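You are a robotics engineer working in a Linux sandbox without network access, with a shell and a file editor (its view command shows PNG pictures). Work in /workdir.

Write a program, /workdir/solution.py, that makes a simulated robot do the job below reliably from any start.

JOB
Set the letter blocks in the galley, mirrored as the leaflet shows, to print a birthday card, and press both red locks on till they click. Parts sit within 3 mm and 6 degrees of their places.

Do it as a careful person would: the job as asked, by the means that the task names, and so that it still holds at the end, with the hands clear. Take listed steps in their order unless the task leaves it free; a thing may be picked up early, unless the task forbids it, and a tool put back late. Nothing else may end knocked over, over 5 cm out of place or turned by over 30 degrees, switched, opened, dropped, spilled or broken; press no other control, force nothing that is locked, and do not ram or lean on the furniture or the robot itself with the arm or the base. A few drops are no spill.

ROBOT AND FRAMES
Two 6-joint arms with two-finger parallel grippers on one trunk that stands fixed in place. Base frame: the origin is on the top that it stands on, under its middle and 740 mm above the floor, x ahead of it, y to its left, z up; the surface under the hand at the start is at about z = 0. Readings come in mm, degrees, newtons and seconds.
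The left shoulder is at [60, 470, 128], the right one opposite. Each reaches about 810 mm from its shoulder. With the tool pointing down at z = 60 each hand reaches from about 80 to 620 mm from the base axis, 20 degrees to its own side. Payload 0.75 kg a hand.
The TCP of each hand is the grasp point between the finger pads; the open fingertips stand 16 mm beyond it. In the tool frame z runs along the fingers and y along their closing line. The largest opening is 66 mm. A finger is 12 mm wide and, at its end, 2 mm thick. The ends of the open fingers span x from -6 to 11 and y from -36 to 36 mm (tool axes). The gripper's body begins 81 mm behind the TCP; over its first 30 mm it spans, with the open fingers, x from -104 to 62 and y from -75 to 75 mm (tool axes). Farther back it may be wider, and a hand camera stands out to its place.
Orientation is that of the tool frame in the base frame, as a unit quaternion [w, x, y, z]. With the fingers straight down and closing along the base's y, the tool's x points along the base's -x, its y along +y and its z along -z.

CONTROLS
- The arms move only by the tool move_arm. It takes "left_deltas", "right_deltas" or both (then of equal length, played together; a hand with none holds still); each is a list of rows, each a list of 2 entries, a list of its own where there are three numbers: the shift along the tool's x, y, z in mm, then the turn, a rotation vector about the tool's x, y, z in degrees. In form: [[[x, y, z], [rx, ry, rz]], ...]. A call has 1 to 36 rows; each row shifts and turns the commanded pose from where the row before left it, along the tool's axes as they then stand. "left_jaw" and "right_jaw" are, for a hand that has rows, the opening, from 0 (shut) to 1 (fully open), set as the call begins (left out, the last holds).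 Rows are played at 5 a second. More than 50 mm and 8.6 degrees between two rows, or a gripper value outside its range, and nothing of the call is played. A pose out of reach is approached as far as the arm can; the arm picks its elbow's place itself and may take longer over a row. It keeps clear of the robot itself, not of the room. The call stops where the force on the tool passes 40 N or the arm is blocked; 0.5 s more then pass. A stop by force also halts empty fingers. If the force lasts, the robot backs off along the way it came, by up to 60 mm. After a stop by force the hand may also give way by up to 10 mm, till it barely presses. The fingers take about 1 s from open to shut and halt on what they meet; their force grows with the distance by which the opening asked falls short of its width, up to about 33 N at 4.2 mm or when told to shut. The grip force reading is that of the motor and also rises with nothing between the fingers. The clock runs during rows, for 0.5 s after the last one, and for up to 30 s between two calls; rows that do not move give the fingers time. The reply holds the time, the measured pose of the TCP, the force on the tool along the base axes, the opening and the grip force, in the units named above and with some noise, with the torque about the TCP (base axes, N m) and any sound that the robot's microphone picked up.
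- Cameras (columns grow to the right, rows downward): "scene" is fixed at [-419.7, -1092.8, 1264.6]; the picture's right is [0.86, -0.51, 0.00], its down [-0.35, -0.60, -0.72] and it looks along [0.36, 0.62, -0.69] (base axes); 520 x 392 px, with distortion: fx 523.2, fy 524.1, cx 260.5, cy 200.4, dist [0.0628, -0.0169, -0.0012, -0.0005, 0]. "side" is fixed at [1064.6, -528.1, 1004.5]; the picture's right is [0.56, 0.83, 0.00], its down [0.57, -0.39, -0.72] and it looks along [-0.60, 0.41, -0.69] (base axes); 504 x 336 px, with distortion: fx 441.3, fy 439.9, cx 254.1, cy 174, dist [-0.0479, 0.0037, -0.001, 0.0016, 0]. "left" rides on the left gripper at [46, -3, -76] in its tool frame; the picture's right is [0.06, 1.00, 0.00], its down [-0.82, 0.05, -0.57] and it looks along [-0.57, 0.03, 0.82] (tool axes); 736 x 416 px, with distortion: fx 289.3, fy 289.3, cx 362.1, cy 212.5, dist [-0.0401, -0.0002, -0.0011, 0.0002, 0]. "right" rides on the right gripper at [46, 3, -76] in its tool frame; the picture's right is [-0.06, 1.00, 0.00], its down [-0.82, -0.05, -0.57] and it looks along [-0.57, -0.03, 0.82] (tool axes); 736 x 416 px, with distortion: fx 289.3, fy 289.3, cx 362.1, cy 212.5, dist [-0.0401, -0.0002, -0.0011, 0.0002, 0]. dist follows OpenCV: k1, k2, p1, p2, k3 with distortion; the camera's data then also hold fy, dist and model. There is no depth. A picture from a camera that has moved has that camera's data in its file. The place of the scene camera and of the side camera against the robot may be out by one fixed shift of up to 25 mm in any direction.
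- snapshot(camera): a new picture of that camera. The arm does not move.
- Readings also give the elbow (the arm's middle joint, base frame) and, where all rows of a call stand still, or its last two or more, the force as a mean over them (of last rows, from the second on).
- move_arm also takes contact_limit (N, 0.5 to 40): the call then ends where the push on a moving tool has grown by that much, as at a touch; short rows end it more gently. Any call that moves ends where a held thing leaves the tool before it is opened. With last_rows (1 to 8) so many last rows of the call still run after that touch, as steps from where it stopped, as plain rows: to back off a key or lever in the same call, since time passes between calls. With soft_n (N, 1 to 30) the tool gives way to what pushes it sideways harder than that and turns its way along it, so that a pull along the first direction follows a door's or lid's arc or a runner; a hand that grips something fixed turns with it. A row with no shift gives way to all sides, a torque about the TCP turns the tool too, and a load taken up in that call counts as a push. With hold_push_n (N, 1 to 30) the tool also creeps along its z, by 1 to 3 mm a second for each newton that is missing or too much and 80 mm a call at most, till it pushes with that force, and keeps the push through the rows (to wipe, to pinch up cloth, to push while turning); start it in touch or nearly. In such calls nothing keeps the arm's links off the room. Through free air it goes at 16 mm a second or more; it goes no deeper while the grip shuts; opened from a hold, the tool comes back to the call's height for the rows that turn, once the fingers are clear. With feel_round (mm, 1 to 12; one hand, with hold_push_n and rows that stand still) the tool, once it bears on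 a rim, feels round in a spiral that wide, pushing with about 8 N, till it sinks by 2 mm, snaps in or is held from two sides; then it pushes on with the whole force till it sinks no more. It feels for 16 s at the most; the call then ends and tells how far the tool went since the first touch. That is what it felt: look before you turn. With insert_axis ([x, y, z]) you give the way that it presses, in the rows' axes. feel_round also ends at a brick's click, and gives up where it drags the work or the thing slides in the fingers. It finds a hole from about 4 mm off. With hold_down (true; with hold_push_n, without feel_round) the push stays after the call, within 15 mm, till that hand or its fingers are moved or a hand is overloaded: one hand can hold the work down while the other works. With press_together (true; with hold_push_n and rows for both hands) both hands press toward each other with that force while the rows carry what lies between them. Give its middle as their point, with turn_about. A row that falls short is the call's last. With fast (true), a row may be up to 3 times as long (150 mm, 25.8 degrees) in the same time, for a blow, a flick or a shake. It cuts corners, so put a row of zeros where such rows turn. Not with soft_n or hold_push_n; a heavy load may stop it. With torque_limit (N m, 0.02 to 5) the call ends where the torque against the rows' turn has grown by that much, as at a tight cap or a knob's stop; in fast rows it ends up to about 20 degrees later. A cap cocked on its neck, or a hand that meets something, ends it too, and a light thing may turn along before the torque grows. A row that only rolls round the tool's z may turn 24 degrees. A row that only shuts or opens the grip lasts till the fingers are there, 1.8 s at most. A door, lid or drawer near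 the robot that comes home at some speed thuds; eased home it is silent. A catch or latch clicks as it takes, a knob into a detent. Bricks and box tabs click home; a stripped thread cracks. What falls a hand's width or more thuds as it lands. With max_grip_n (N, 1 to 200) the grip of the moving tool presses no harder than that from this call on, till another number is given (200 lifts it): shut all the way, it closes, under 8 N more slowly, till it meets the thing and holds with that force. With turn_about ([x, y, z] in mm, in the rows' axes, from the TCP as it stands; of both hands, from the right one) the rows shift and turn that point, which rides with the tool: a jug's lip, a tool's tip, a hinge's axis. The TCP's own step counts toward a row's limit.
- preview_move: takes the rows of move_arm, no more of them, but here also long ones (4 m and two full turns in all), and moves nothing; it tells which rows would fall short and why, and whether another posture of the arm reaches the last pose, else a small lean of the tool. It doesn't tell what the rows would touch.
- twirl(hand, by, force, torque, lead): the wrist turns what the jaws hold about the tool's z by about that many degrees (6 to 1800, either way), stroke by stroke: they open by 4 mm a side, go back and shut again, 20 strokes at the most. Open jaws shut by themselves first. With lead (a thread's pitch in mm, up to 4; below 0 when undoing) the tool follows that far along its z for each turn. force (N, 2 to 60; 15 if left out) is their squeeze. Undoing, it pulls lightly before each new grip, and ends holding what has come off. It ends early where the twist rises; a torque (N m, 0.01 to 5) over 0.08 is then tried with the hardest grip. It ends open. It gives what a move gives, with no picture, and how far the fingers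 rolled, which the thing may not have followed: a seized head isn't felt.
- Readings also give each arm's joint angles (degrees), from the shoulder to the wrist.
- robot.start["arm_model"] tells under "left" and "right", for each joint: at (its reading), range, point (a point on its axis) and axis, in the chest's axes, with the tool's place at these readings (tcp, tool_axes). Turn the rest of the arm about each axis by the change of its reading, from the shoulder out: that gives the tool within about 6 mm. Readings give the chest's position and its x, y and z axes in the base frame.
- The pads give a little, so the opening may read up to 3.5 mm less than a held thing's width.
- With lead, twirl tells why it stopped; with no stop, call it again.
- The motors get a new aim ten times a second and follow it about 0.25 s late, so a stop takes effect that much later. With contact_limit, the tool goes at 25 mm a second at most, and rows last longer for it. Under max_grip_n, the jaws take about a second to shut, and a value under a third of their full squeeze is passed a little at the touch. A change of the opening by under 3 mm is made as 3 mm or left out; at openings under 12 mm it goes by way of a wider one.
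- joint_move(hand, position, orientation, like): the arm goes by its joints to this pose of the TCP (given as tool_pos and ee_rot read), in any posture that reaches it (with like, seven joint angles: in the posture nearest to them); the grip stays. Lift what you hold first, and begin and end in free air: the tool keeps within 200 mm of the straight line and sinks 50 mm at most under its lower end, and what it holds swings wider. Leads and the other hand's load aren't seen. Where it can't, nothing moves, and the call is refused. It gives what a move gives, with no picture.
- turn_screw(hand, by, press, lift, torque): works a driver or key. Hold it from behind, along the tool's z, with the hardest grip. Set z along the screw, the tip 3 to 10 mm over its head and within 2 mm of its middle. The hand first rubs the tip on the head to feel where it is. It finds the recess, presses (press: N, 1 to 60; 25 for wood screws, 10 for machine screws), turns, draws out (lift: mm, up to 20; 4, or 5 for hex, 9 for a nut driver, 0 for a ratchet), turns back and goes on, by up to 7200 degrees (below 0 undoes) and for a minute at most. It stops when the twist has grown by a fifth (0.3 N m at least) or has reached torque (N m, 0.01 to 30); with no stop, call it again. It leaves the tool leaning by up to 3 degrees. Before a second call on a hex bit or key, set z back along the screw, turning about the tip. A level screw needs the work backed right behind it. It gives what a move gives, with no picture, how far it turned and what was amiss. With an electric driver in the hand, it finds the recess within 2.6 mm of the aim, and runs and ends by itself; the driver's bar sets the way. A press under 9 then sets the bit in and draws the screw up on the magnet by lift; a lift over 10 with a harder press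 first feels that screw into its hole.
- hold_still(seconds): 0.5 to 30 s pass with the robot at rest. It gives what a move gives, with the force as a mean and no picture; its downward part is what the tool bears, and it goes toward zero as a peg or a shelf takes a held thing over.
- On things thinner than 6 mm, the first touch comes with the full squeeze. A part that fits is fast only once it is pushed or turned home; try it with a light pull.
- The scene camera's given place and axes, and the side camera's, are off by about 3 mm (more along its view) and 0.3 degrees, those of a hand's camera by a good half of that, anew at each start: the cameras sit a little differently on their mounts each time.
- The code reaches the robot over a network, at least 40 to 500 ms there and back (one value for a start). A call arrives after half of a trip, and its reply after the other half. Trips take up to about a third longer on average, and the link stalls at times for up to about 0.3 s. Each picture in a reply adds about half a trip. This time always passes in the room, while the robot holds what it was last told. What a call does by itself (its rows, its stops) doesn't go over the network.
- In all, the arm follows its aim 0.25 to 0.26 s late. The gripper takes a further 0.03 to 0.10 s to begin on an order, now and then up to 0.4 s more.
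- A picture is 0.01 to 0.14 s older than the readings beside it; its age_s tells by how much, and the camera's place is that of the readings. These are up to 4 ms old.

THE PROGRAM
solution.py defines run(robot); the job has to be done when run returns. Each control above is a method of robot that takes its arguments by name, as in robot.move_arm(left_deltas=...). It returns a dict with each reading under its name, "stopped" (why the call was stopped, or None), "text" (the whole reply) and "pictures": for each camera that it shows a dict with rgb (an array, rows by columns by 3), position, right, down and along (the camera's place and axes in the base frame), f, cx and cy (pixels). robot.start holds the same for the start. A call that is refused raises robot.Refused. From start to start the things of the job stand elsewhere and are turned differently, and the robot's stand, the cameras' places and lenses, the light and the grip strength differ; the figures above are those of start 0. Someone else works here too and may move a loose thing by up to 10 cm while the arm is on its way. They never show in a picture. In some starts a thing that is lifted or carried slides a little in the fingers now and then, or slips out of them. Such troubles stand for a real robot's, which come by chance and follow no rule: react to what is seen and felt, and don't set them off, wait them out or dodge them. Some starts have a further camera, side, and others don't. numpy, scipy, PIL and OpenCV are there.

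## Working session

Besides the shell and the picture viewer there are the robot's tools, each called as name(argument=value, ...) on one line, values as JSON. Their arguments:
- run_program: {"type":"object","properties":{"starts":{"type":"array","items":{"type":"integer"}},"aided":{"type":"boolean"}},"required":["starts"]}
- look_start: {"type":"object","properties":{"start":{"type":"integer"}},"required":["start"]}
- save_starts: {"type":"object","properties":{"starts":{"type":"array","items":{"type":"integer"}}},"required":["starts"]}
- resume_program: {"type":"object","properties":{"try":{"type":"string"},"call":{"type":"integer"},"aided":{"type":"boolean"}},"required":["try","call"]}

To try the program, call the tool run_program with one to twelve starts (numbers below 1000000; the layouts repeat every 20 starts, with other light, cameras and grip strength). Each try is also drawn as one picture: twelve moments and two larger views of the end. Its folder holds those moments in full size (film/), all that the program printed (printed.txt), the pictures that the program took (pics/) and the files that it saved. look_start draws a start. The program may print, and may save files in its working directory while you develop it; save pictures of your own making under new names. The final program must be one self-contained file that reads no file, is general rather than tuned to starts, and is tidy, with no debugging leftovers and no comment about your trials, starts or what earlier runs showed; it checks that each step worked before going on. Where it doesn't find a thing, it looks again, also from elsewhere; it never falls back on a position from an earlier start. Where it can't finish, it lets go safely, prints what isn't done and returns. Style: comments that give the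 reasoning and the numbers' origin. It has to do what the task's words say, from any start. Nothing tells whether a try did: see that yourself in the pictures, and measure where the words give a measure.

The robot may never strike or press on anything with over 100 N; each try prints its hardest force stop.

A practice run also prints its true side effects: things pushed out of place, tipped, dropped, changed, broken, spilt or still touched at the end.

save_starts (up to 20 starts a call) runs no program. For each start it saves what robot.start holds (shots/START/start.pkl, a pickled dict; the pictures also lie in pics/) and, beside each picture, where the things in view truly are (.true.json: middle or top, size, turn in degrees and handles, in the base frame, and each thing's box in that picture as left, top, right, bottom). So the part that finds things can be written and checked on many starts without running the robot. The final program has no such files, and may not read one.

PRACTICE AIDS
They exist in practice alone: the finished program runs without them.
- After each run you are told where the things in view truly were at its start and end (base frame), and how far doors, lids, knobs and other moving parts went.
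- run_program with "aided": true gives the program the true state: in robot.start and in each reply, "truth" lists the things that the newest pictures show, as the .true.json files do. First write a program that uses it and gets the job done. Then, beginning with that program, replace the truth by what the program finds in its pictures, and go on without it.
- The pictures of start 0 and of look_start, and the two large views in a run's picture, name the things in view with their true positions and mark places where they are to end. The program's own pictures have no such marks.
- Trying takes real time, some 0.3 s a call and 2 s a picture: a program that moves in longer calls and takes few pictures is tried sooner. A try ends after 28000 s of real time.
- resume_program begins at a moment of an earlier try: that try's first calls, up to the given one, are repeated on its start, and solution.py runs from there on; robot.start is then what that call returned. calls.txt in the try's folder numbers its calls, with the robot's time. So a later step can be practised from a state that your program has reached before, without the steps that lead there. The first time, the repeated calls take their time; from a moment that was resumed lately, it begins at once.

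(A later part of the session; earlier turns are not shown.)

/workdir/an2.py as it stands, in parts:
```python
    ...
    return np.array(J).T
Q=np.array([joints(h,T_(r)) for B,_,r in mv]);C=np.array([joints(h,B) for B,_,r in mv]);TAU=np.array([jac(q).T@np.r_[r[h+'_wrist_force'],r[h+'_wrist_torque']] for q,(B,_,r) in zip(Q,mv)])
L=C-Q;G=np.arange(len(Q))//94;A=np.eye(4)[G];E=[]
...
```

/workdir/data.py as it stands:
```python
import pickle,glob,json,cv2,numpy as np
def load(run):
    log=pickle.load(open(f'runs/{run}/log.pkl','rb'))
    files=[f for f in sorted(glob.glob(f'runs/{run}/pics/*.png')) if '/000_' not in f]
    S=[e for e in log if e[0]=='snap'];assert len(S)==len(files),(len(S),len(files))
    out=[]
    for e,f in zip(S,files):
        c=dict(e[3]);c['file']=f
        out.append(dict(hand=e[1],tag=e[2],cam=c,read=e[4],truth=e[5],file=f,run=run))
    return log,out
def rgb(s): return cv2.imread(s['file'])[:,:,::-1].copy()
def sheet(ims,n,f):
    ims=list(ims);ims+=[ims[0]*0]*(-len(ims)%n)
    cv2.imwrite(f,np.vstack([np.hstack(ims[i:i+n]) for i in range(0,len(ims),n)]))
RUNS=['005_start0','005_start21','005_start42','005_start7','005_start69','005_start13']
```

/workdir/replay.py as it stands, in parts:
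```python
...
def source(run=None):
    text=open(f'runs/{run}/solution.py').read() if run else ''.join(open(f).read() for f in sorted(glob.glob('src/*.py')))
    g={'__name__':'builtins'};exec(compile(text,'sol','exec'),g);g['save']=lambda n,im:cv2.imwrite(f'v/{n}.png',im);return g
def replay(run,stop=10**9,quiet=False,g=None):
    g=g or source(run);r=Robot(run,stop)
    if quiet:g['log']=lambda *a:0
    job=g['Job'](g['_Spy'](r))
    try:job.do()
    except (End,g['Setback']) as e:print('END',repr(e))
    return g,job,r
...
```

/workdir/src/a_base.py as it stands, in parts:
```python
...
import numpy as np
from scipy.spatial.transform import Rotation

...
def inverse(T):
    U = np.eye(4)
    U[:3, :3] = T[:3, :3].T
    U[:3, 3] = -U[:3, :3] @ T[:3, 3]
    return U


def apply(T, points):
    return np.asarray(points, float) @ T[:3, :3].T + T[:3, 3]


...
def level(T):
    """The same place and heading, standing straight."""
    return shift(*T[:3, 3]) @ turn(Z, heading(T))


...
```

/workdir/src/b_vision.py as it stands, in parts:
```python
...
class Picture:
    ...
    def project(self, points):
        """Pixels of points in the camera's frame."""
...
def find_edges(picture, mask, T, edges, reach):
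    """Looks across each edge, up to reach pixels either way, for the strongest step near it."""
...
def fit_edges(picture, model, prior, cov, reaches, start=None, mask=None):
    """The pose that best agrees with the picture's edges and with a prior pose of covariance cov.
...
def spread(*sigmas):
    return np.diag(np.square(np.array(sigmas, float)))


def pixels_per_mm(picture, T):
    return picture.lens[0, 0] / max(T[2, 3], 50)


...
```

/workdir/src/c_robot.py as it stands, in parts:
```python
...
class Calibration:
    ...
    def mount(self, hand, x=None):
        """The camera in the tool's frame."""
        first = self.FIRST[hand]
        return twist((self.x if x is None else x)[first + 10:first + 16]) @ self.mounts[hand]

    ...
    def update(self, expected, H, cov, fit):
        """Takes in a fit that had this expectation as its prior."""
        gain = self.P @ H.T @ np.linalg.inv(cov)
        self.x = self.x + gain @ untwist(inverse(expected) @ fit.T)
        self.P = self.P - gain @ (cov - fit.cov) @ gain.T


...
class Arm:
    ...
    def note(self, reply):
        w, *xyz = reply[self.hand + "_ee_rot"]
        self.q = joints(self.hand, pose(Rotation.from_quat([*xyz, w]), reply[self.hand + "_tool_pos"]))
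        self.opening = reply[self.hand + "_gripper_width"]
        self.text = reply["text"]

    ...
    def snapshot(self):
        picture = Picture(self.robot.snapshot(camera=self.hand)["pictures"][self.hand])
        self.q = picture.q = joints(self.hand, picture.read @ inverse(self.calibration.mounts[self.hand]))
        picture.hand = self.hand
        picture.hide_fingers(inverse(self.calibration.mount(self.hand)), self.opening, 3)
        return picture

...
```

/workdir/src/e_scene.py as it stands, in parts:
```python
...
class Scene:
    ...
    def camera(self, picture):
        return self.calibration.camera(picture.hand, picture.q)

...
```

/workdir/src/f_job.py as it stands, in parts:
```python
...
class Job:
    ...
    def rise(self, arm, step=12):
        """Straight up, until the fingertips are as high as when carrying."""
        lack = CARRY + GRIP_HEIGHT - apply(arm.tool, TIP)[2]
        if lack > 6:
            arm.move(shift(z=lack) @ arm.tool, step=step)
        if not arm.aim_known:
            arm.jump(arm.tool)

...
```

run_program(starts=[0], aided=true)

```text
start 0: the program ran to its end; ended at 32 s after 28 calls; force stops 0; side effects: none; picture: runs/011_start0/film.png
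truly, at the start (base frame, mm): type galley middle [269.0, -50.0, 10.0], turned 154.0 degrees; letter h block middle [257.0, 177.0, 17.0], turned 24.0 degrees; letter a block middle [329.0, 327.0, 17.0], turned 25.0 degrees; letter p block middle [386.0, -256.0, 17.0], turned 109.0 degrees; letter p block middle [290.0, -224.0, 17.0], turned -146.0 degrees; letter y block middle [298.0, 247.0, 17.0], turned 8.0 degrees; letter b block middle [298.0, -309.0, 17.0], turned 178.0 degrees; letter i block middle [397.0, -350.0, 17.0], turned 94.0 degrees; letter r block middle [457.0, 365.0, 12.0], turned 100.0 degrees; letter t block middle [254.0, 355.0, 17.0], turned -114.0 degrees; letter h block middle [289.0, -404.0, 17.0], turned 108.0 degrees; letter d block middle [346.0, -386.0, 17.0], turned 107.0 degrees; letter a block middle [328.0, 160.0, 17.0], turned 150.0 degrees; letter y block middle [394.0, 265.0, 17.0], turned -132.0 degrees; line lock middle [455.0, 114.0, 13.0], turned 52.0 degrees; line lock middle [243.0, -343.0, 18.0], turned 150.0 degrees
truly, at the end (base frame, mm): type galley middle [269.0, -50.0, 10.0], turned 154.0 degrees; letter h block middle [257.0, 177.0, 17.0], turned 24.0 degrees; letter a block middle [329.0, 327.0, 17.0], turned 25.0 degrees; letter p block middle [386.0, -256.0, 17.0], turned 109.0 degrees; letter p block middle [290.0, -224.0, 17.0], turned -146.0 degrees; letter y block middle [298.0, 247.0, 17.0], turned 8.0 degrees; letter b block middle [298.0, -309.0, 17.0], turned 178.0 degrees; letter i block middle [397.0, -350.0, 17.0], turned 94.0 degrees; letter r block middle [457.0, 365.0, 12.0], turned 100.0 degrees; letter t block middle [254.0, 355.0, 17.0], turned -114.0 degrees; letter h block middle [289.0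, -404.0, 17.0], turned 108.0 degrees; letter d block middle [346.0, -386.0, 17.0], turned 107.0 degrees; letter a block middle [328.0, 160.0, 17.0], turned 150.0 degrees; letter y block middle [394.0, 265.0, 17.0], turned -132.0 degrees; line lock middle [455.0, 114.0, 13.0], turned 52.0 degrees; line lock middle [243.0, -343.0, 18.0], turned 150.0 degrees
[460.97397727 109.10807523  58.00995847]
[449.40940889 116.68970648  59.45310139]
[444.85507824 120.96411454  50.20043261]
[308.5760417  -85.70315682  50.19832813]
[311.8252664  -99.55282653  60.27600689]
[307.0425122  -97.42777393  55.21324441]
```

```bash
cd /workdir; python3 - <<'E'
import cv2,glob,numpy as np
from data import sheet
fs=[f for f in sorted(glob.glob(f'runs/011_start0/pics/*.png')) if '/000_' not in f][2:];print(fs)
sheet([cv2.resize(cv2.imread(f)[60:190,300:425],None,fx=4,fy=4,interpolation=cv2.INTER_CUBIC) for f in fs],3,'v/a.png')
E
```

```text
['runs/011_start0/pics/008_left.png', 'runs/011_start0/pics/013_left.png', 'runs/011_start0/pics/017_left.png', 'runs/011_start0/pics/022_left.png', 'runs/011_start0/pics/027_left.png', 'runs/011_start0/pics/032_left.png']
```

View /workdir/v/a.png

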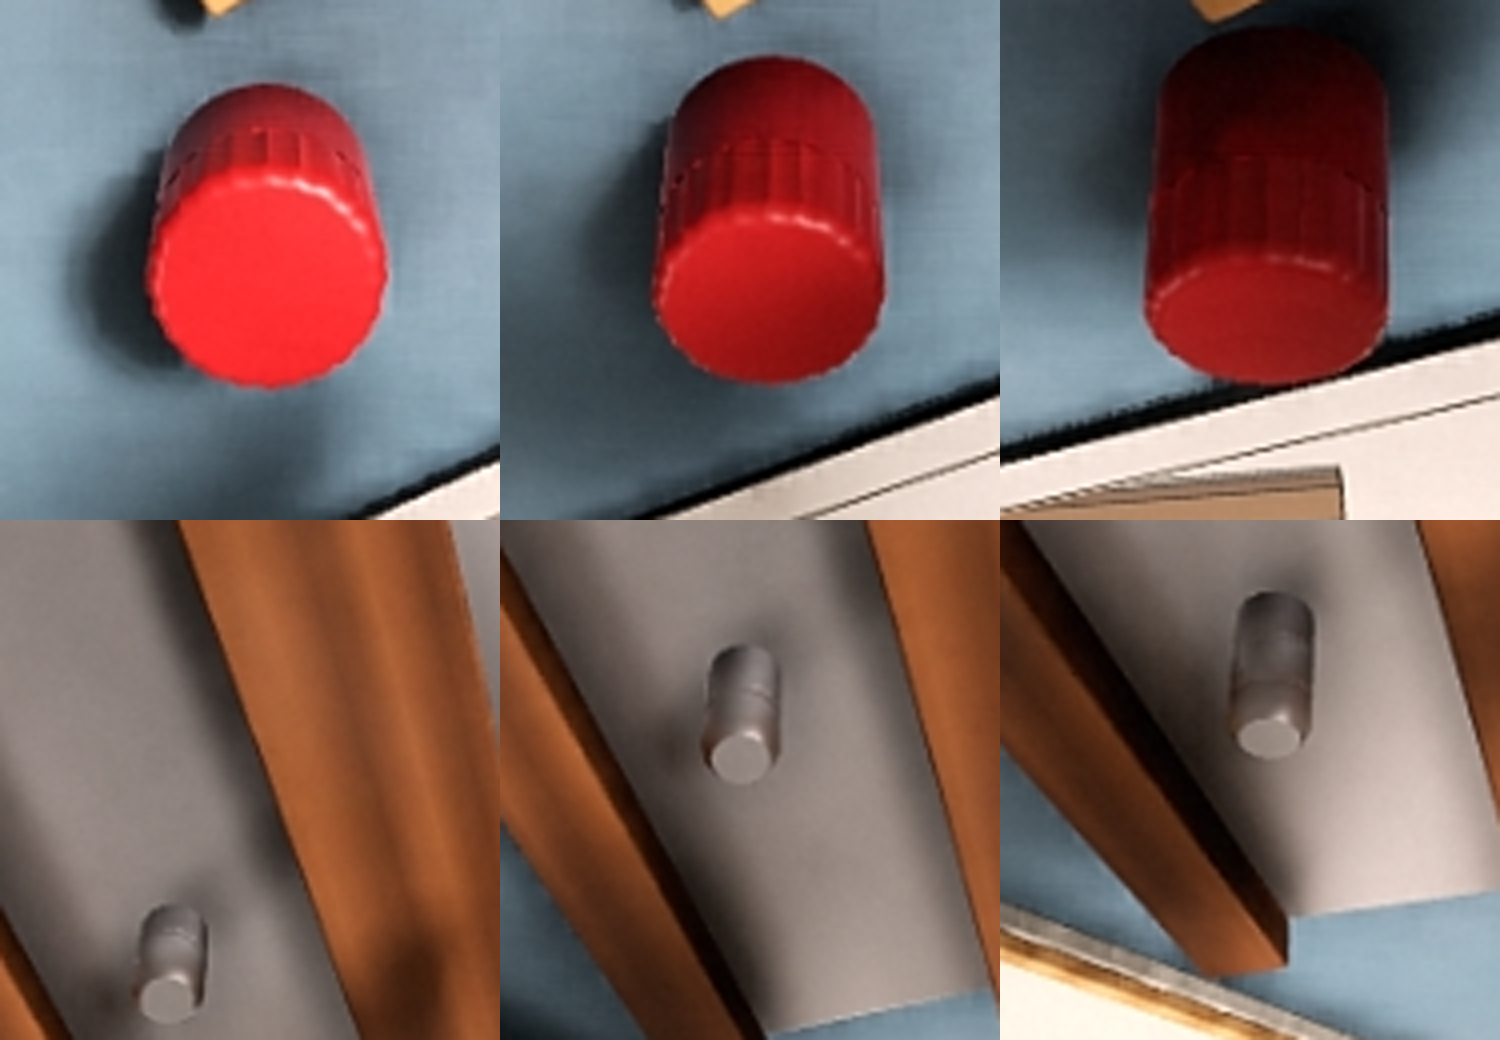

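```bash
cd /workdir; cat > p.py <<'E'
from replay import *
from data import sheet
HELD=[]
for run in ('010_start0','010_start2','010_start7'):
    o=source(run);sh=o['Scene'].see_held
    def spy2(s,p):
        prior=s.held.T.copy();ok=sh(s,p);M=o['inverse'](s.calibration.mount(p.hand));HELD.append((run,dict(vars(p)),M@prior,M@s.held.T));return ok
    o['Scene'].see_held=spy2
    o,job,r=replay(run,300,True,o)
for h in HELD:del h[1]['layers']
pickle.dump(HELD,open('heldlock.pkl','wb'));print(len(HELD))
E
python3 p.py; cat > p2.py <<'E'
from replay import *
from data import sheet
g=source();HELD=pickle.load(open('heldlock.pkl','rb'));ims=[]
def pic(d):
    p=g['Picture'](dict(f=d['lens'][0,0],fy=d['lens'][1,1],cx=d['lens'][0,2],cy=d['lens'][1,2],dist=d['dist'],right=[1,0,0],down=[0,1,0],along=[0,0,1],position=[0,0,0],rgb=d['rgb']));p.free=d['free'];return p
if __name__=='__main__':
  for i in (0,1,2,3,9,11,14,16,19,20,24,25):
    run,d,prior,T=HELD[i];p=pic(d)
    E=g['lock_edges'](g['inverse'](T)[:3,3]);u,ac,off,seen,found=g['find_edges'](p,np.ones_like(p.free),T,E,3)
    im=cv2.resize(np.uint8(255*(p.rgb[105:235,305:425,::-1]/255)**.6),None,fx=3.1,fy=3.1,interpolation=cv2.INTER_CUBIC)
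    for a,b,ok in zip(u,u+ac*off[:,None],found):
        cv2.circle(im,tuple(np.int32(((a+.5-(305,105))*3.1-.5).round())),1,(0,255,0),-1)
        if ok:cv2.circle(im,tuple(np.int32(((b+.5-(305,105))*3.1-.5).round())),1,(255,255,0),-1)
    ims.append(im)
  sheet(ims,4,'v/a.png')
E
python3 p2.py
```

```text
END Setback("the part isn't in the hand")
34
```

View /workdir/v/a.png

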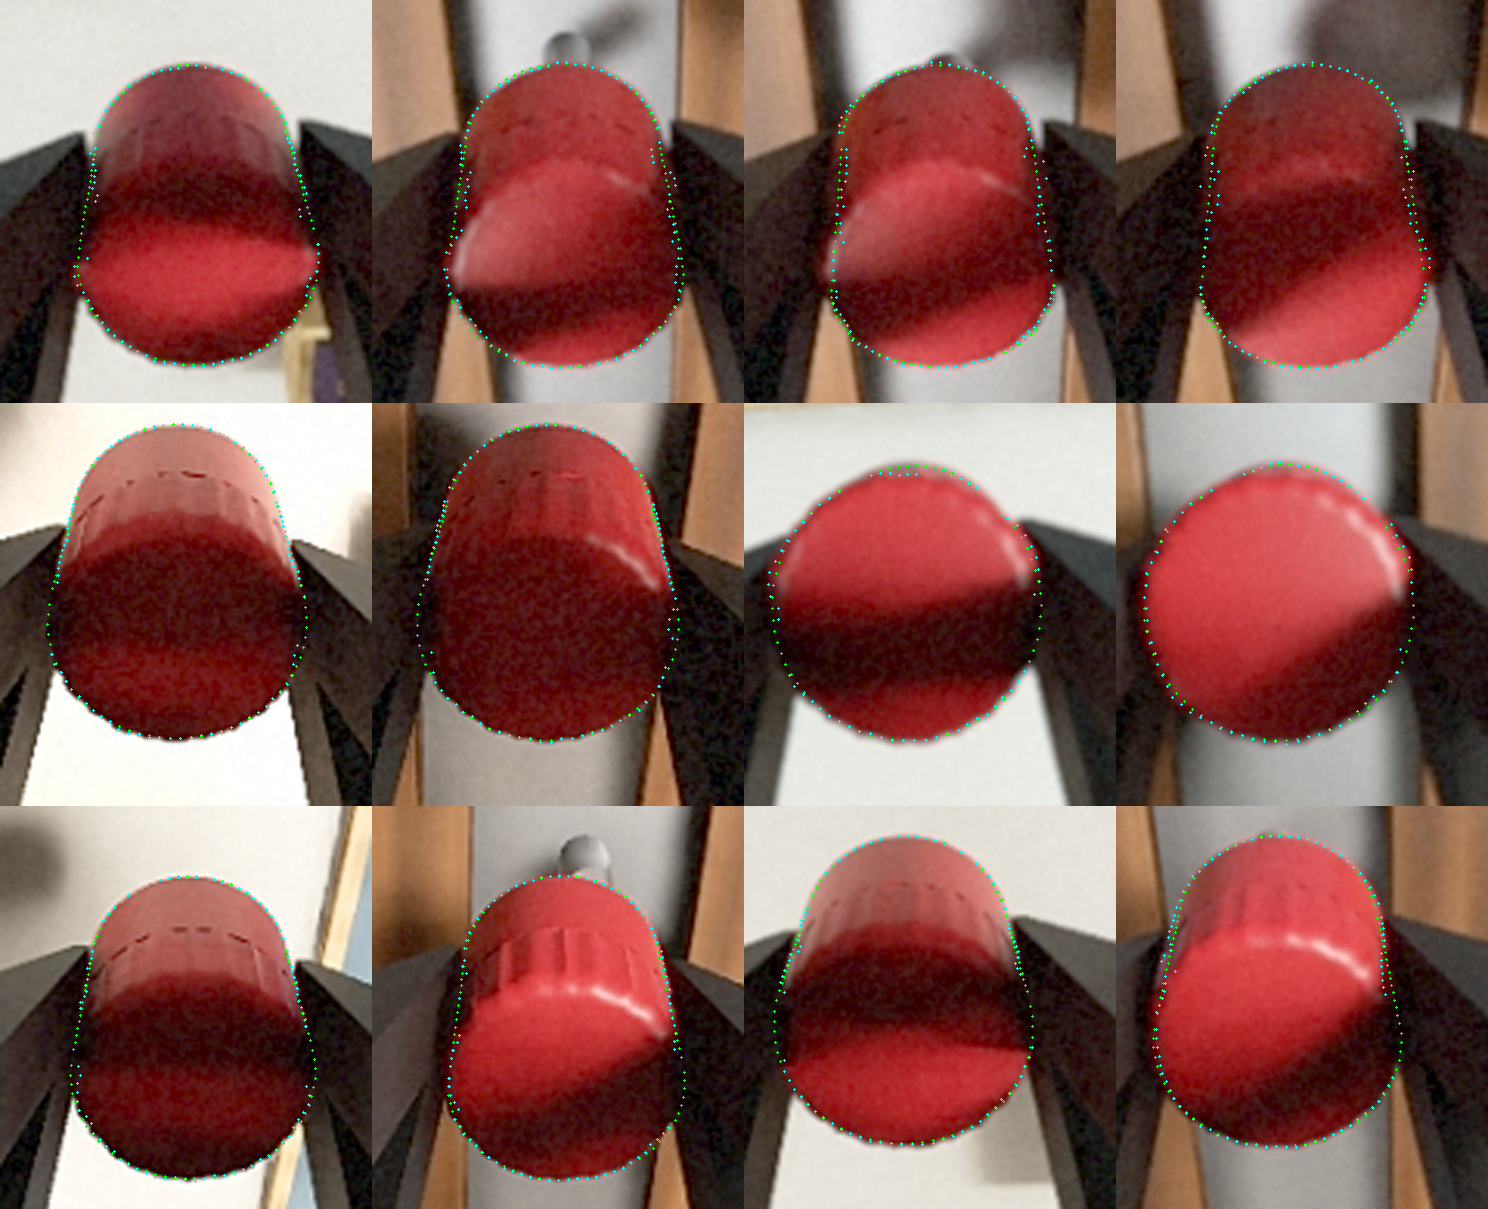

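```bash
cd /workdir; cat > solution.py <<'E'
def run(robot):
    Z=[[0,0,0],[0,0,0]]
    for f in (8,11,14,17,20,23,26,29,30):
        r=robot.move_arm(left_deltas=[Z]*8,hold_push_n=f)
        print(f,r['left_tool_pos'],r['left_mean force'],r['stopped'],[l for l in r['text'].split('\n') if not l.startswith(('left','right','chest','time'))],[(t['centre'],t['tilt']) for t in r.get('truth',[]) if 'lock' in t['name']])
    r=robot.hold_still(seconds=1);print(r['left_tool_pos'],r['left_mean force'] if 'left_mean force' in r else r['left_wrist_force'])
    r=robot.move_arm(left_deltas=[Z]*3,left_jaw=.5);print(r['left_tool_pos'],r['left_wrist_force'])
    r=robot.move_arm(left_deltas=[[[0,0,-10],[0,0,0]]]*5);print(r['left_tool_pos'],r['left_wrist_force'])
    robot.snapshot(camera='left')
E
```

```text
(no output)
```

resume_program(try="010_start2", call=96, aided=true)

```text
start 2: the program ran to its end; ended at 161 s after 13 calls; force stops 0; side effects: none; picture: runs/012_start2/film.png
truly, at the start (base frame, mm): type galley middle [203.0, 14.0, 10.0], turned -17.0 degrees; letter h block middle [171.0, 171.0, 17.0], turned -59.0 degrees; letter a block middle [275.0, 369.0, 17.0], turned -146.0 degrees; letter p block middle [328.0, -200.0, 17.0], turned 37.0 degrees; letter p block middle [231.0, -193.0, 17.0], turned 44.0 degrees; letter y block middle [271.0, 216.0, 17.0], turned 151.0 degrees; letter b block middle [333.0, -323.0, 17.0], turned -39.0 degrees; letter i block middle [347.0, -372.0, 17.0], turned -105.0 degrees; letter r block middle [326.0, 187.0, 17.0], turned 177.0 degrees; letter t block middle [221.0, 331.0, 17.0], turned -11.0 degrees; letter h block middle [408.0, -283.0, 12.0], turned 156.0 degrees; letter d block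 middle [191.0, -367.0, 17.0], turned -73.0 degrees; letter a block middle [345.0, 435.0, 12.0], turned 11.0 degrees; letter y block middle [298.0, 274.0, 17.0], turned 1.0 degrees; line lock middle [195.0, 274.0, 18.0], turned 175.0 degrees; line lock middle [189.0, -292.0, 18.0], turned -122.0 degrees
truly, at the end (base frame, mm): type galley middle [203.0, 15.0, 10.0], turned -17.0 degrees; letter h block middle [171.0, 171.0, 17.0], turned -59.0 degrees; letter a block middle [275.0, 369.0, 17.0], turned -146.0 degrees; letter p block middle [328.0, -200.0, 17.0], turned 37.0 degrees; letter p block middle [231.0, -193.0, 17.0], turned 44.0 degrees; letter y block middle [271.0, 216.0, 17.0], turned 151.0 degrees; letter b block middle [333.0, -323.0, 17.0], turned -39.0 degrees; letter i block middle [347.0, -372.0, 17.0], turned -105.0 degrees; letter r block middle [326.0, 187.0, 17.0], turned 177.0 degrees; letter t block middle [221.0, 331.0, 17.0], turned -11.0 degrees; letter h block middle [408.0, -283.0, 12.0], turned 156.0 degrees; letter d block middle [191.0, -367.0, 17.0], turned -73.0 degrees; letter a block middle [345.0, 435.0, 12.0], turned 11.0 degrees; letter y block middle [298.0, 274.0, 17.0], turned 1.0 degrees; line lock middle [150.0, 62.0, 19.0], turned 158.0 degrees; line lock middle [189.0, -292.0, 18.0], turned -122.0 degrees
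7.0], 0), ([150.0, 61.0, 19.0], 0), ([189.0, -292.0, 18.0], 0)]
20 [157.4, 63.8, 31.2] [-0.61, 3.65, 21.52] None [] [([171.0, 171.0, 17.0], 0), ([275.0, 369.0, 17.0], 0), ([328.0, -200.0, 17.0], 0), ([231.0, -193.0, 17.0], 0), ([271.0, 216.0, 17.0], 0), ([333.0, -323.0, 17.0], 0), ([347.0, -372.0, 17.0], 0), ([326.0, 187.0, 17.0], 0), ([221.0, 331.0, 17.0], 0), ([408.0, -283.0, 12.0], 0), ([191.0, -367.0, 17.0], 0), ([345.0, 435.0, 12.0], 0), ([298.0, 274.0, 17.0], 0), ([150.0, 61.0, 19.0], 0), ([189.0, -292.0, 18.0], 0)]
23 [157.5, 63.5, 30.5] [-0.72, 5.48, 24.33] None [] [([171.0, 171.0, 17.0], 0), ([275.0, 369.0, 17.0], 0), ([328.0, -200.0, 17.0], 0), ([231.0, -193.0, 17.0], 0), ([271.0, 216.0, 17.0], 0), ([333.0, -323.0, 17.0], 0), ([347.0, -372.0, 17.0], 0), ([326.0, 187.0, 17.0], 0), ([221.0, 331.0, 17.0], 0), ([408.0, -283.0, 12.0], 0), ([191.0, -367.0, 17.0], 0), ([345.0, 435.0, 12.0], 0), ([298.0, 274.0, 17.0], 0), ([150.0, 61.0, 19.0], 0), ([189.0, -292.0, 18.0], 0)]
26 [158.4, 63.4, 24.6] [-1.18, 7.97, 26.24] None [] [([171.0, 171.0, 17.0], 0), ([275.0, 369.0, 17.0], 0), ([328.0, -200.0, 17.0], 0), ([231.0, -193.0, 17.0], 0), ([271.0, 216.0, 17.0], 0), ([333.0, -323.0, 17.0], 0), ([347.0, -372.0, 17.0], 0), ([326.0, 187.0, 17.0], 0), ([221.0, 331.0, 17.0], 0), ([408.0, -283.0, 12.0], 0), ([191.0, -367.0, 17.0], 0), ([345.0, 435.0, 12.0], 0), ([298.0, 274.0, 17.0], 0), ([150.0, 61.0, 19.0], 0), ([189.0, -292.0, 18.0], 0)]
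29 [158.4, 63.4, 23.6] [-1.41, 8.77, 32.25] None [] [([171.0, 171.0, 17.0], 0), ([275.0, 369.0, 17.0], 0), ([328.0, -200.0, 17.0], 0), ([231.0, -193.0, 17.0], 0), ([271.0, 216.0, 17.0], 0), ([333.0, -323.0, 17.0], 0), ([347.0, -372.0, 17.0], 0), ([326.0, 187.0, 17.0], 0), ([221.0, 331.0, 17.0], 0), ([408.0, -283.0, 12.0], 0), ([191.0, -367.0, 17.0], 0), ([345.0, 435.0, 12.0], 0), ([298.0, 274.0, 17.0], 0), ([150.0, 61.0, 19.0], 0), ([189.0, -292.0, 18.0], 0)]
30 [158.5, 63.3, 23.6] [-1.41, 9.36, 33.48] None [] [([171.0, 171.0, 17.0], 0), ([275.0, 369.0, 17.0], 0), ([328.0, -200.0, 17.0], 0), ([231.0, -193.0, 17.0], 0), ([271.0, 216.0, 17.0], 0), ([333.0, -323.0, 17.0], 0), ([347.0, -372.0, 17.0], 0), ([326.0, 187.0, 17.0], 0), ([221.0, 331.0, 17.0], 0), ([408.0, -283.0, 12.0], 0), ([191.0, -367.0, 17.0], 0), ([345.0, 435.0, 12.0], 0), ([298.0, 274.0, 17.0], 0), ([150.0, 61.0, 19.0], 0), ([189.0, -292.0, 18.0], 0)]
[158.5, 63.3, 23.6] [-1.82, 9.8, 33.87]
[159.3, 62.3, 29.3] [1.1, -0.2, 8.2]
[155.9, 69.5, 39.8] [-0.2, -0.6, -6.1]
```

```bash
cd /workdir; sed -E 's/\[\(\[171.*274.0, 17.0\], 0\), //' runs/012_start2/printed.txt
```

```text
8 [158.0, 63.3, 32.4] [0.06, -0.12, 11.01] None [] ([150.0, 60.0, 20.0], 2), ([189.0, -292.0, 18.0], 0)]
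11 [158.0, 63.3, 32.3] [-0.1, 0.27, 13.59] None [] ([150.0, 60.0, 20.0], 2), ([189.0, -292.0, 18.0], 0)]
14 [157.9, 63.3, 32.2] [0.05, 0.59, 16.26] None [] ([150.0, 60.0, 20.0], 2), ([189.0, -292.0, 18.0], 0)]
17 [157.4, 63.8, 31.3] [-0.55, 2.41, 18.58] None ['heard: snap'] ([150.0, 61.0, 19.0], 0), ([189.0, -292.0, 18.0], 0)]
20 [157.4, 63.8, 31.2] [-0.61, 3.65, 21.52] None [] ([150.0, 61.0, 19.0], 0), ([189.0, -292.0, 18.0], 0)]
23 [157.5, 63.5, 30.5] [-0.72, 5.48, 24.33] None [] ([150.0, 61.0, 19.0], 0), ([189.0, -292.0, 18.0], 0)]
26 [158.4, 63.4, 24.6] [-1.18, 7.97, 26.24] None [] ([150.0, 61.0, 19.0], 0), ([189.0, -292.0, 18.0], 0)]
29 [158.4, 63.4, 23.6] [-1.41, 8.77, 32.25] None [] ([150.0, 61.0, 19.0], 0), ([189.0, -292.0, 18.0], 0)]
30 [158.5, 63.3, 23.6] [-1.41, 9.36, 33.48] None [] ([150.0, 61.0, 19.0], 0), ([189.0, -292.0, 18.0], 0)]
[158.5, 63.3, 23.6] [-1.82, 9.8, 33.87]
[159.3, 62.3, 29.3] [1.1, -0.2, 8.2]
[155.9, 69.5, 39.8] [-0.2, -0.6, -6.1]
```

```bash
cd /workdir; cat > p.py <<'E'
from replay import *
for run in ('008_start0','010_start2','010_start7'):
    o=source(run);note=o['Arm'].note;D=[]
    def spy(s,r):
        note(s,r)
        if getattr(s,'aim_known',0) and s.hand+'_mean force' not in r:D.append((s.hand,s.q.copy(),o['joints'](s.hand,s.aim),np.r_[r[s.hand+'_wrist_force'],r[s.hand+'_wrist_torque']]))
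    o['Arm'].note=spy
    o,job,r=replay(run,95 if '010' in run else 300,True,o);fw=o['forward']
    for hand in ('left','right'):
        A=[];B=[];L=[]
        for h,q,aim,W in D:
            if h!=hand:continue
            T=fw(h,q);J=[]
            for j in range(6):
                U=fw(h,q+.01*np.eye(6)[j]);J.append(np.r_[(U[:3,3]-T[:3,3])/1000,o['Rotation'].from_matrix(U[:3,:3]@T[:3,:3].T).as_rotvec()]/np.radians(.01))
            A.append(aim-q);B.append(np.array(J)@W);L.append(o['levers'](q))
        A,B,L=map(np.array,(A,B,L));out=[]
        for j in range(6):
            M=np.c_[B[:,j],L,np.ones(len(A))];k=abs(A[:,j])<4;c=np.linalg.lstsq(M[k],A[k,j],rcond=None)[0];out.append(f'{c[0]:.3f}({np.std((M@c-A[:,j])[k]):.2f}/{np.std(B[k,j]):.2f})')
        print(run,hand,len(A),*out)
E
python3 p.py
```

```text
END Setback('gave up')
008_start0 left 56 -0.411(0.24/0.33) 0.073(0.83/1.60) -0.169(0.37/2.95) -0.136(0.23/0.19) 0.075(0.36/1.89) -3.511(0.21/0.10)
008_start0 right 32 -0.488(0.28/0.35) -0.110(0.65/1.57) -0.202(0.38/2.71) -0.239(0.25/0.20) 0.112(0.37/1.69) -3.850(0.30/0.10)
END End('95 move_arm')
010_start2 left 22 -0.657(0.25/0.39) 0.244(0.74/0.85) -0.254(0.45/2.66) 0.028(0.18/0.24) 0.181(0.47/1.77) -3.127(0.22/0.13)
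010_start2 right 13 -0.823(0.28/0.43) 0.461(0.27/0.91) -0.174(0.15/3.47) -0.074(0.09/0.23) 0.070(0.15/2.18) -4.443(0.22/0.14)
END End('95 move_arm')
010_start7 left 23 -0.616(0.19/0.34) 0.333(0.51/0.80) -0.162(0.35/2.92) -0.101(0.20/0.22) 0.076(0.44/1.96) -3.266(0.21/0.10)
010_start7 right 13 -0.118(0.21/0.52) 1.489(0.29/0.94) -0.258(0.38/3.43) -0.132(0.15/0.18) 0.085(0.28/2.28) -3.668(0.22/0.13)
```

```bash
cd /workdir; cat > p.py <<'E'
from replay import *
LOOK=[]
for run in ('010_start0','010_start2','010_start7'):
    o=source(run);lp=o['Scene'].look_for_parts
    def spy2(s,p,*a):
        seen=lp(s,p,*a);C=s.camera(p)
        for q in seen:
            if q.kind=='lock':
                d=dict(vars(p));del d['layers'];LOOK.append((run,d,C,q.T,[b.T[2,3] for b in seen if b.kind!='lock']))
        return seen
    o['Scene'].look_for_parts=spy2
    o,job,r=replay(run,300,True,o)
pickle.dump(LOOK,open('looklock.pkl','wb'));print(len(LOOK))
E
python3 p.py; cat > p3.py <<'E'
from p2 import *
globals().update({k:v for k,v in g.items() if k not in('__name__',)})
LOOK=pickle.load(open('looklock.pkl','rb'))
for run,d,C,T,zs in LOOK:
    p=pic(d);z=0 if run=='010_start0' and T[1,3]>0 else 5
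    T0=T.copy();e=C[:3,3];T0[:3,3]=e+(T[:3,3]+(0,0,13)-e)*(z+13-e[2])/(T[2,3]+13-e[2])-(0,0,13);T0=level(T0)
    f=fit_edges(p,lock_edges,inverse(C)@T0,spread(1,1,.01,.01,.01,.01),[3,2,2]);E=f.edges
    u,ac,off,seen,found=find_edges(p,p.free,f.T,E,2);sc=np.sum((p.project(apply(f.T,E[:,:3]+E[:,6:9]))-u)*ac,1)
    groups=[(E[:,5]==0)&(E[:,2]<1),(E[:,5]==1)&(E[:,2]<13),(E[:,5]==1)&(E[:,2]>13),(E[:,5]==0)&(E[:,2]>20)]
    f2=fit_edges(p,lock_edges,inverse(C)@T0,spread(3,3,4,.6,.6,6),[3,2,2])
    print(run,int(e[2]),f'z-err {(C@f2.T)[2,3]-z:5.1f}',np.round(zs,1),'px',np.array([np.median(off[found&k]) if (found&k).any() else np.nan for k in groups]),f'{pixels_per_mm(p,f.T):.1f}',f'{f2.quality:.2f}')
E
python3 p3.py
```

```text
END Setback("the part isn't in the hand")
31
010_start0 261 z-err  -4.1 [ 3.8  4.1 -0.6] px [-0.92 -0.35 -0.54 -0.86] 1.2 1.00
010_start0 261 z-err  -3.5 [] px [-0.53 -0.44 -0.34 -0.53] 1.1 1.00
010_start0 257 z-err  -2.8 [5.1] px [-0.48 -0.08 -0.29 -0.53] 0.9 1.00
010_start0 301 z-err  -4.1 [4.3 1.3 3.5 6.  1.8] px [-1.12 -0.59 -0.51 -0.58] 1.1 0.88
010_start0 297 z-err  -1.3 [4.1 2.9] px [-0.44 -0.04  0.14 -0.49] 0.9 1.00
010_start0 297 z-err  -4.4 [4.1 3.5 3.  3.1 4.2] px [-1.12 -0.89 -0.83 -0.98] 1.1 1.00
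010_start0 298 z-err  -3.8 [] px [-1.05 -0.96 -0.74 -1.04] 0.9 1.00
010_start0 301 z-err  -1.9 [3.8 2.4] px [-0.31 -0.24 -0.08 -0.75] 0.9 0.98
010_start0 153 z-err  -2.6 [] px [-0.83 -0.66 -0.55 -0.65] 2.0 0.98
010_start0 128 z-err  -2.8 [] px [-1.05 -0.26 -0.57 -1.06] 2.3 0.88
010_start2 292 z-err  -3.6 [3.1 3.3 3.  3.2 5.6] px [-0.63 -0.72 -0.42 -0.56] 1.0 0.94
010_start2 298 z-err  -7.8 [5.5 3.4 3.  0.1] px [-1.38 -0.47 -0.39 -0.46] 1.2 1.00
010_start2 297 z-err  -5.3 [4.  4.  2.4] px [-1.09 -1.11 -0.82 -1.09] 1.2 0.99
010_start2 296 z-err  -4.6 [4.8 0.4 1.7 3. ] px [-1.03 -1.12 -0.82 -1.04] 1.0 0.94
010_start2 301 z-err  -5.8 [2.1 1.7 3.4 2.4] px [-1.09 -1.03 -0.62 -0.87] 1.0 0.93
010_start2 149 z-err  -4.2 [] px [-1.15 -1.33 -0.97 -1.13] 2.1 0.99
010_start2 122 z-err  -3.6 [] px [-1.66 -0.96 -1.04 -1.26] 2.4 1.00
010_start2 156 z-err  -4.4 [] px [-1.58   nan   nan -0.82] 2.0 0.89
010_start2 129 z-err  -4.9 [] px [-2.12   nan   nan -1.43] 2.4 1.00
010_start7 289 z-err  -2.1 [4.  4.3 3.9 1.3] px [-0.54 -0.61 -0.51 -0.51] 1.0 1.00
010_start7 290 z-err  -2.1 [3.1 4.2 2.6 2.9 1.3] px [-0.53 -0.44 -0.28 -0.55] 0.8 1.00
010_start7 290 z-err  -2.7 [4.  2.7 3.3] px [-0.62 -0.39 -0.47 -0.67] 0.8 1.00
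010_start7 301 z-err  -3.9 [4.6 3.7 3.8 2. ] px [-0.59 -0.6  -0.64 -0.67] 1.0 1.00
010_start7 296 z-err  -5.2 [7.9 1.1 3.1 6.5 3.2] px [-0.37 -0.87 -0.7  -0.68] 1.2 0.91
010_start7 296 z-err  -4.6 [3.8 3.  4.8 3.8 2.6] px [-0.88 -0.79 -0.82 -0.84] 1.1 1.00
010_start7 298 z-err  -3.6 [3.1 4.  3. ] px [-0.76 -0.88 -0.56 -0.78] 0.9 1.00
010_start7 300 z-err  -3.9 [0.6 2.5 2.9] px [-0.8  -0.37 -0.58 -0.77] 0.8 1.00
010_start7 151 z-err  -4.9 [] px [-1.11 -1.37 -1.26 -1.26] 2.1 0.94
010_start7 124 z-err  -4.4 [] px [-1.74 -1.04 -1.26 -1.65] 2.4 1.00
010_start7 149 z-err  -3.1 [] px [-1.01 -0.46 -0.62 -0.81] 2.0 1.00
010_start7 125 z-err  -2.9 [] px [-1.23 -0.45 -0.73 -1.1 ] 2.4 0.98
```

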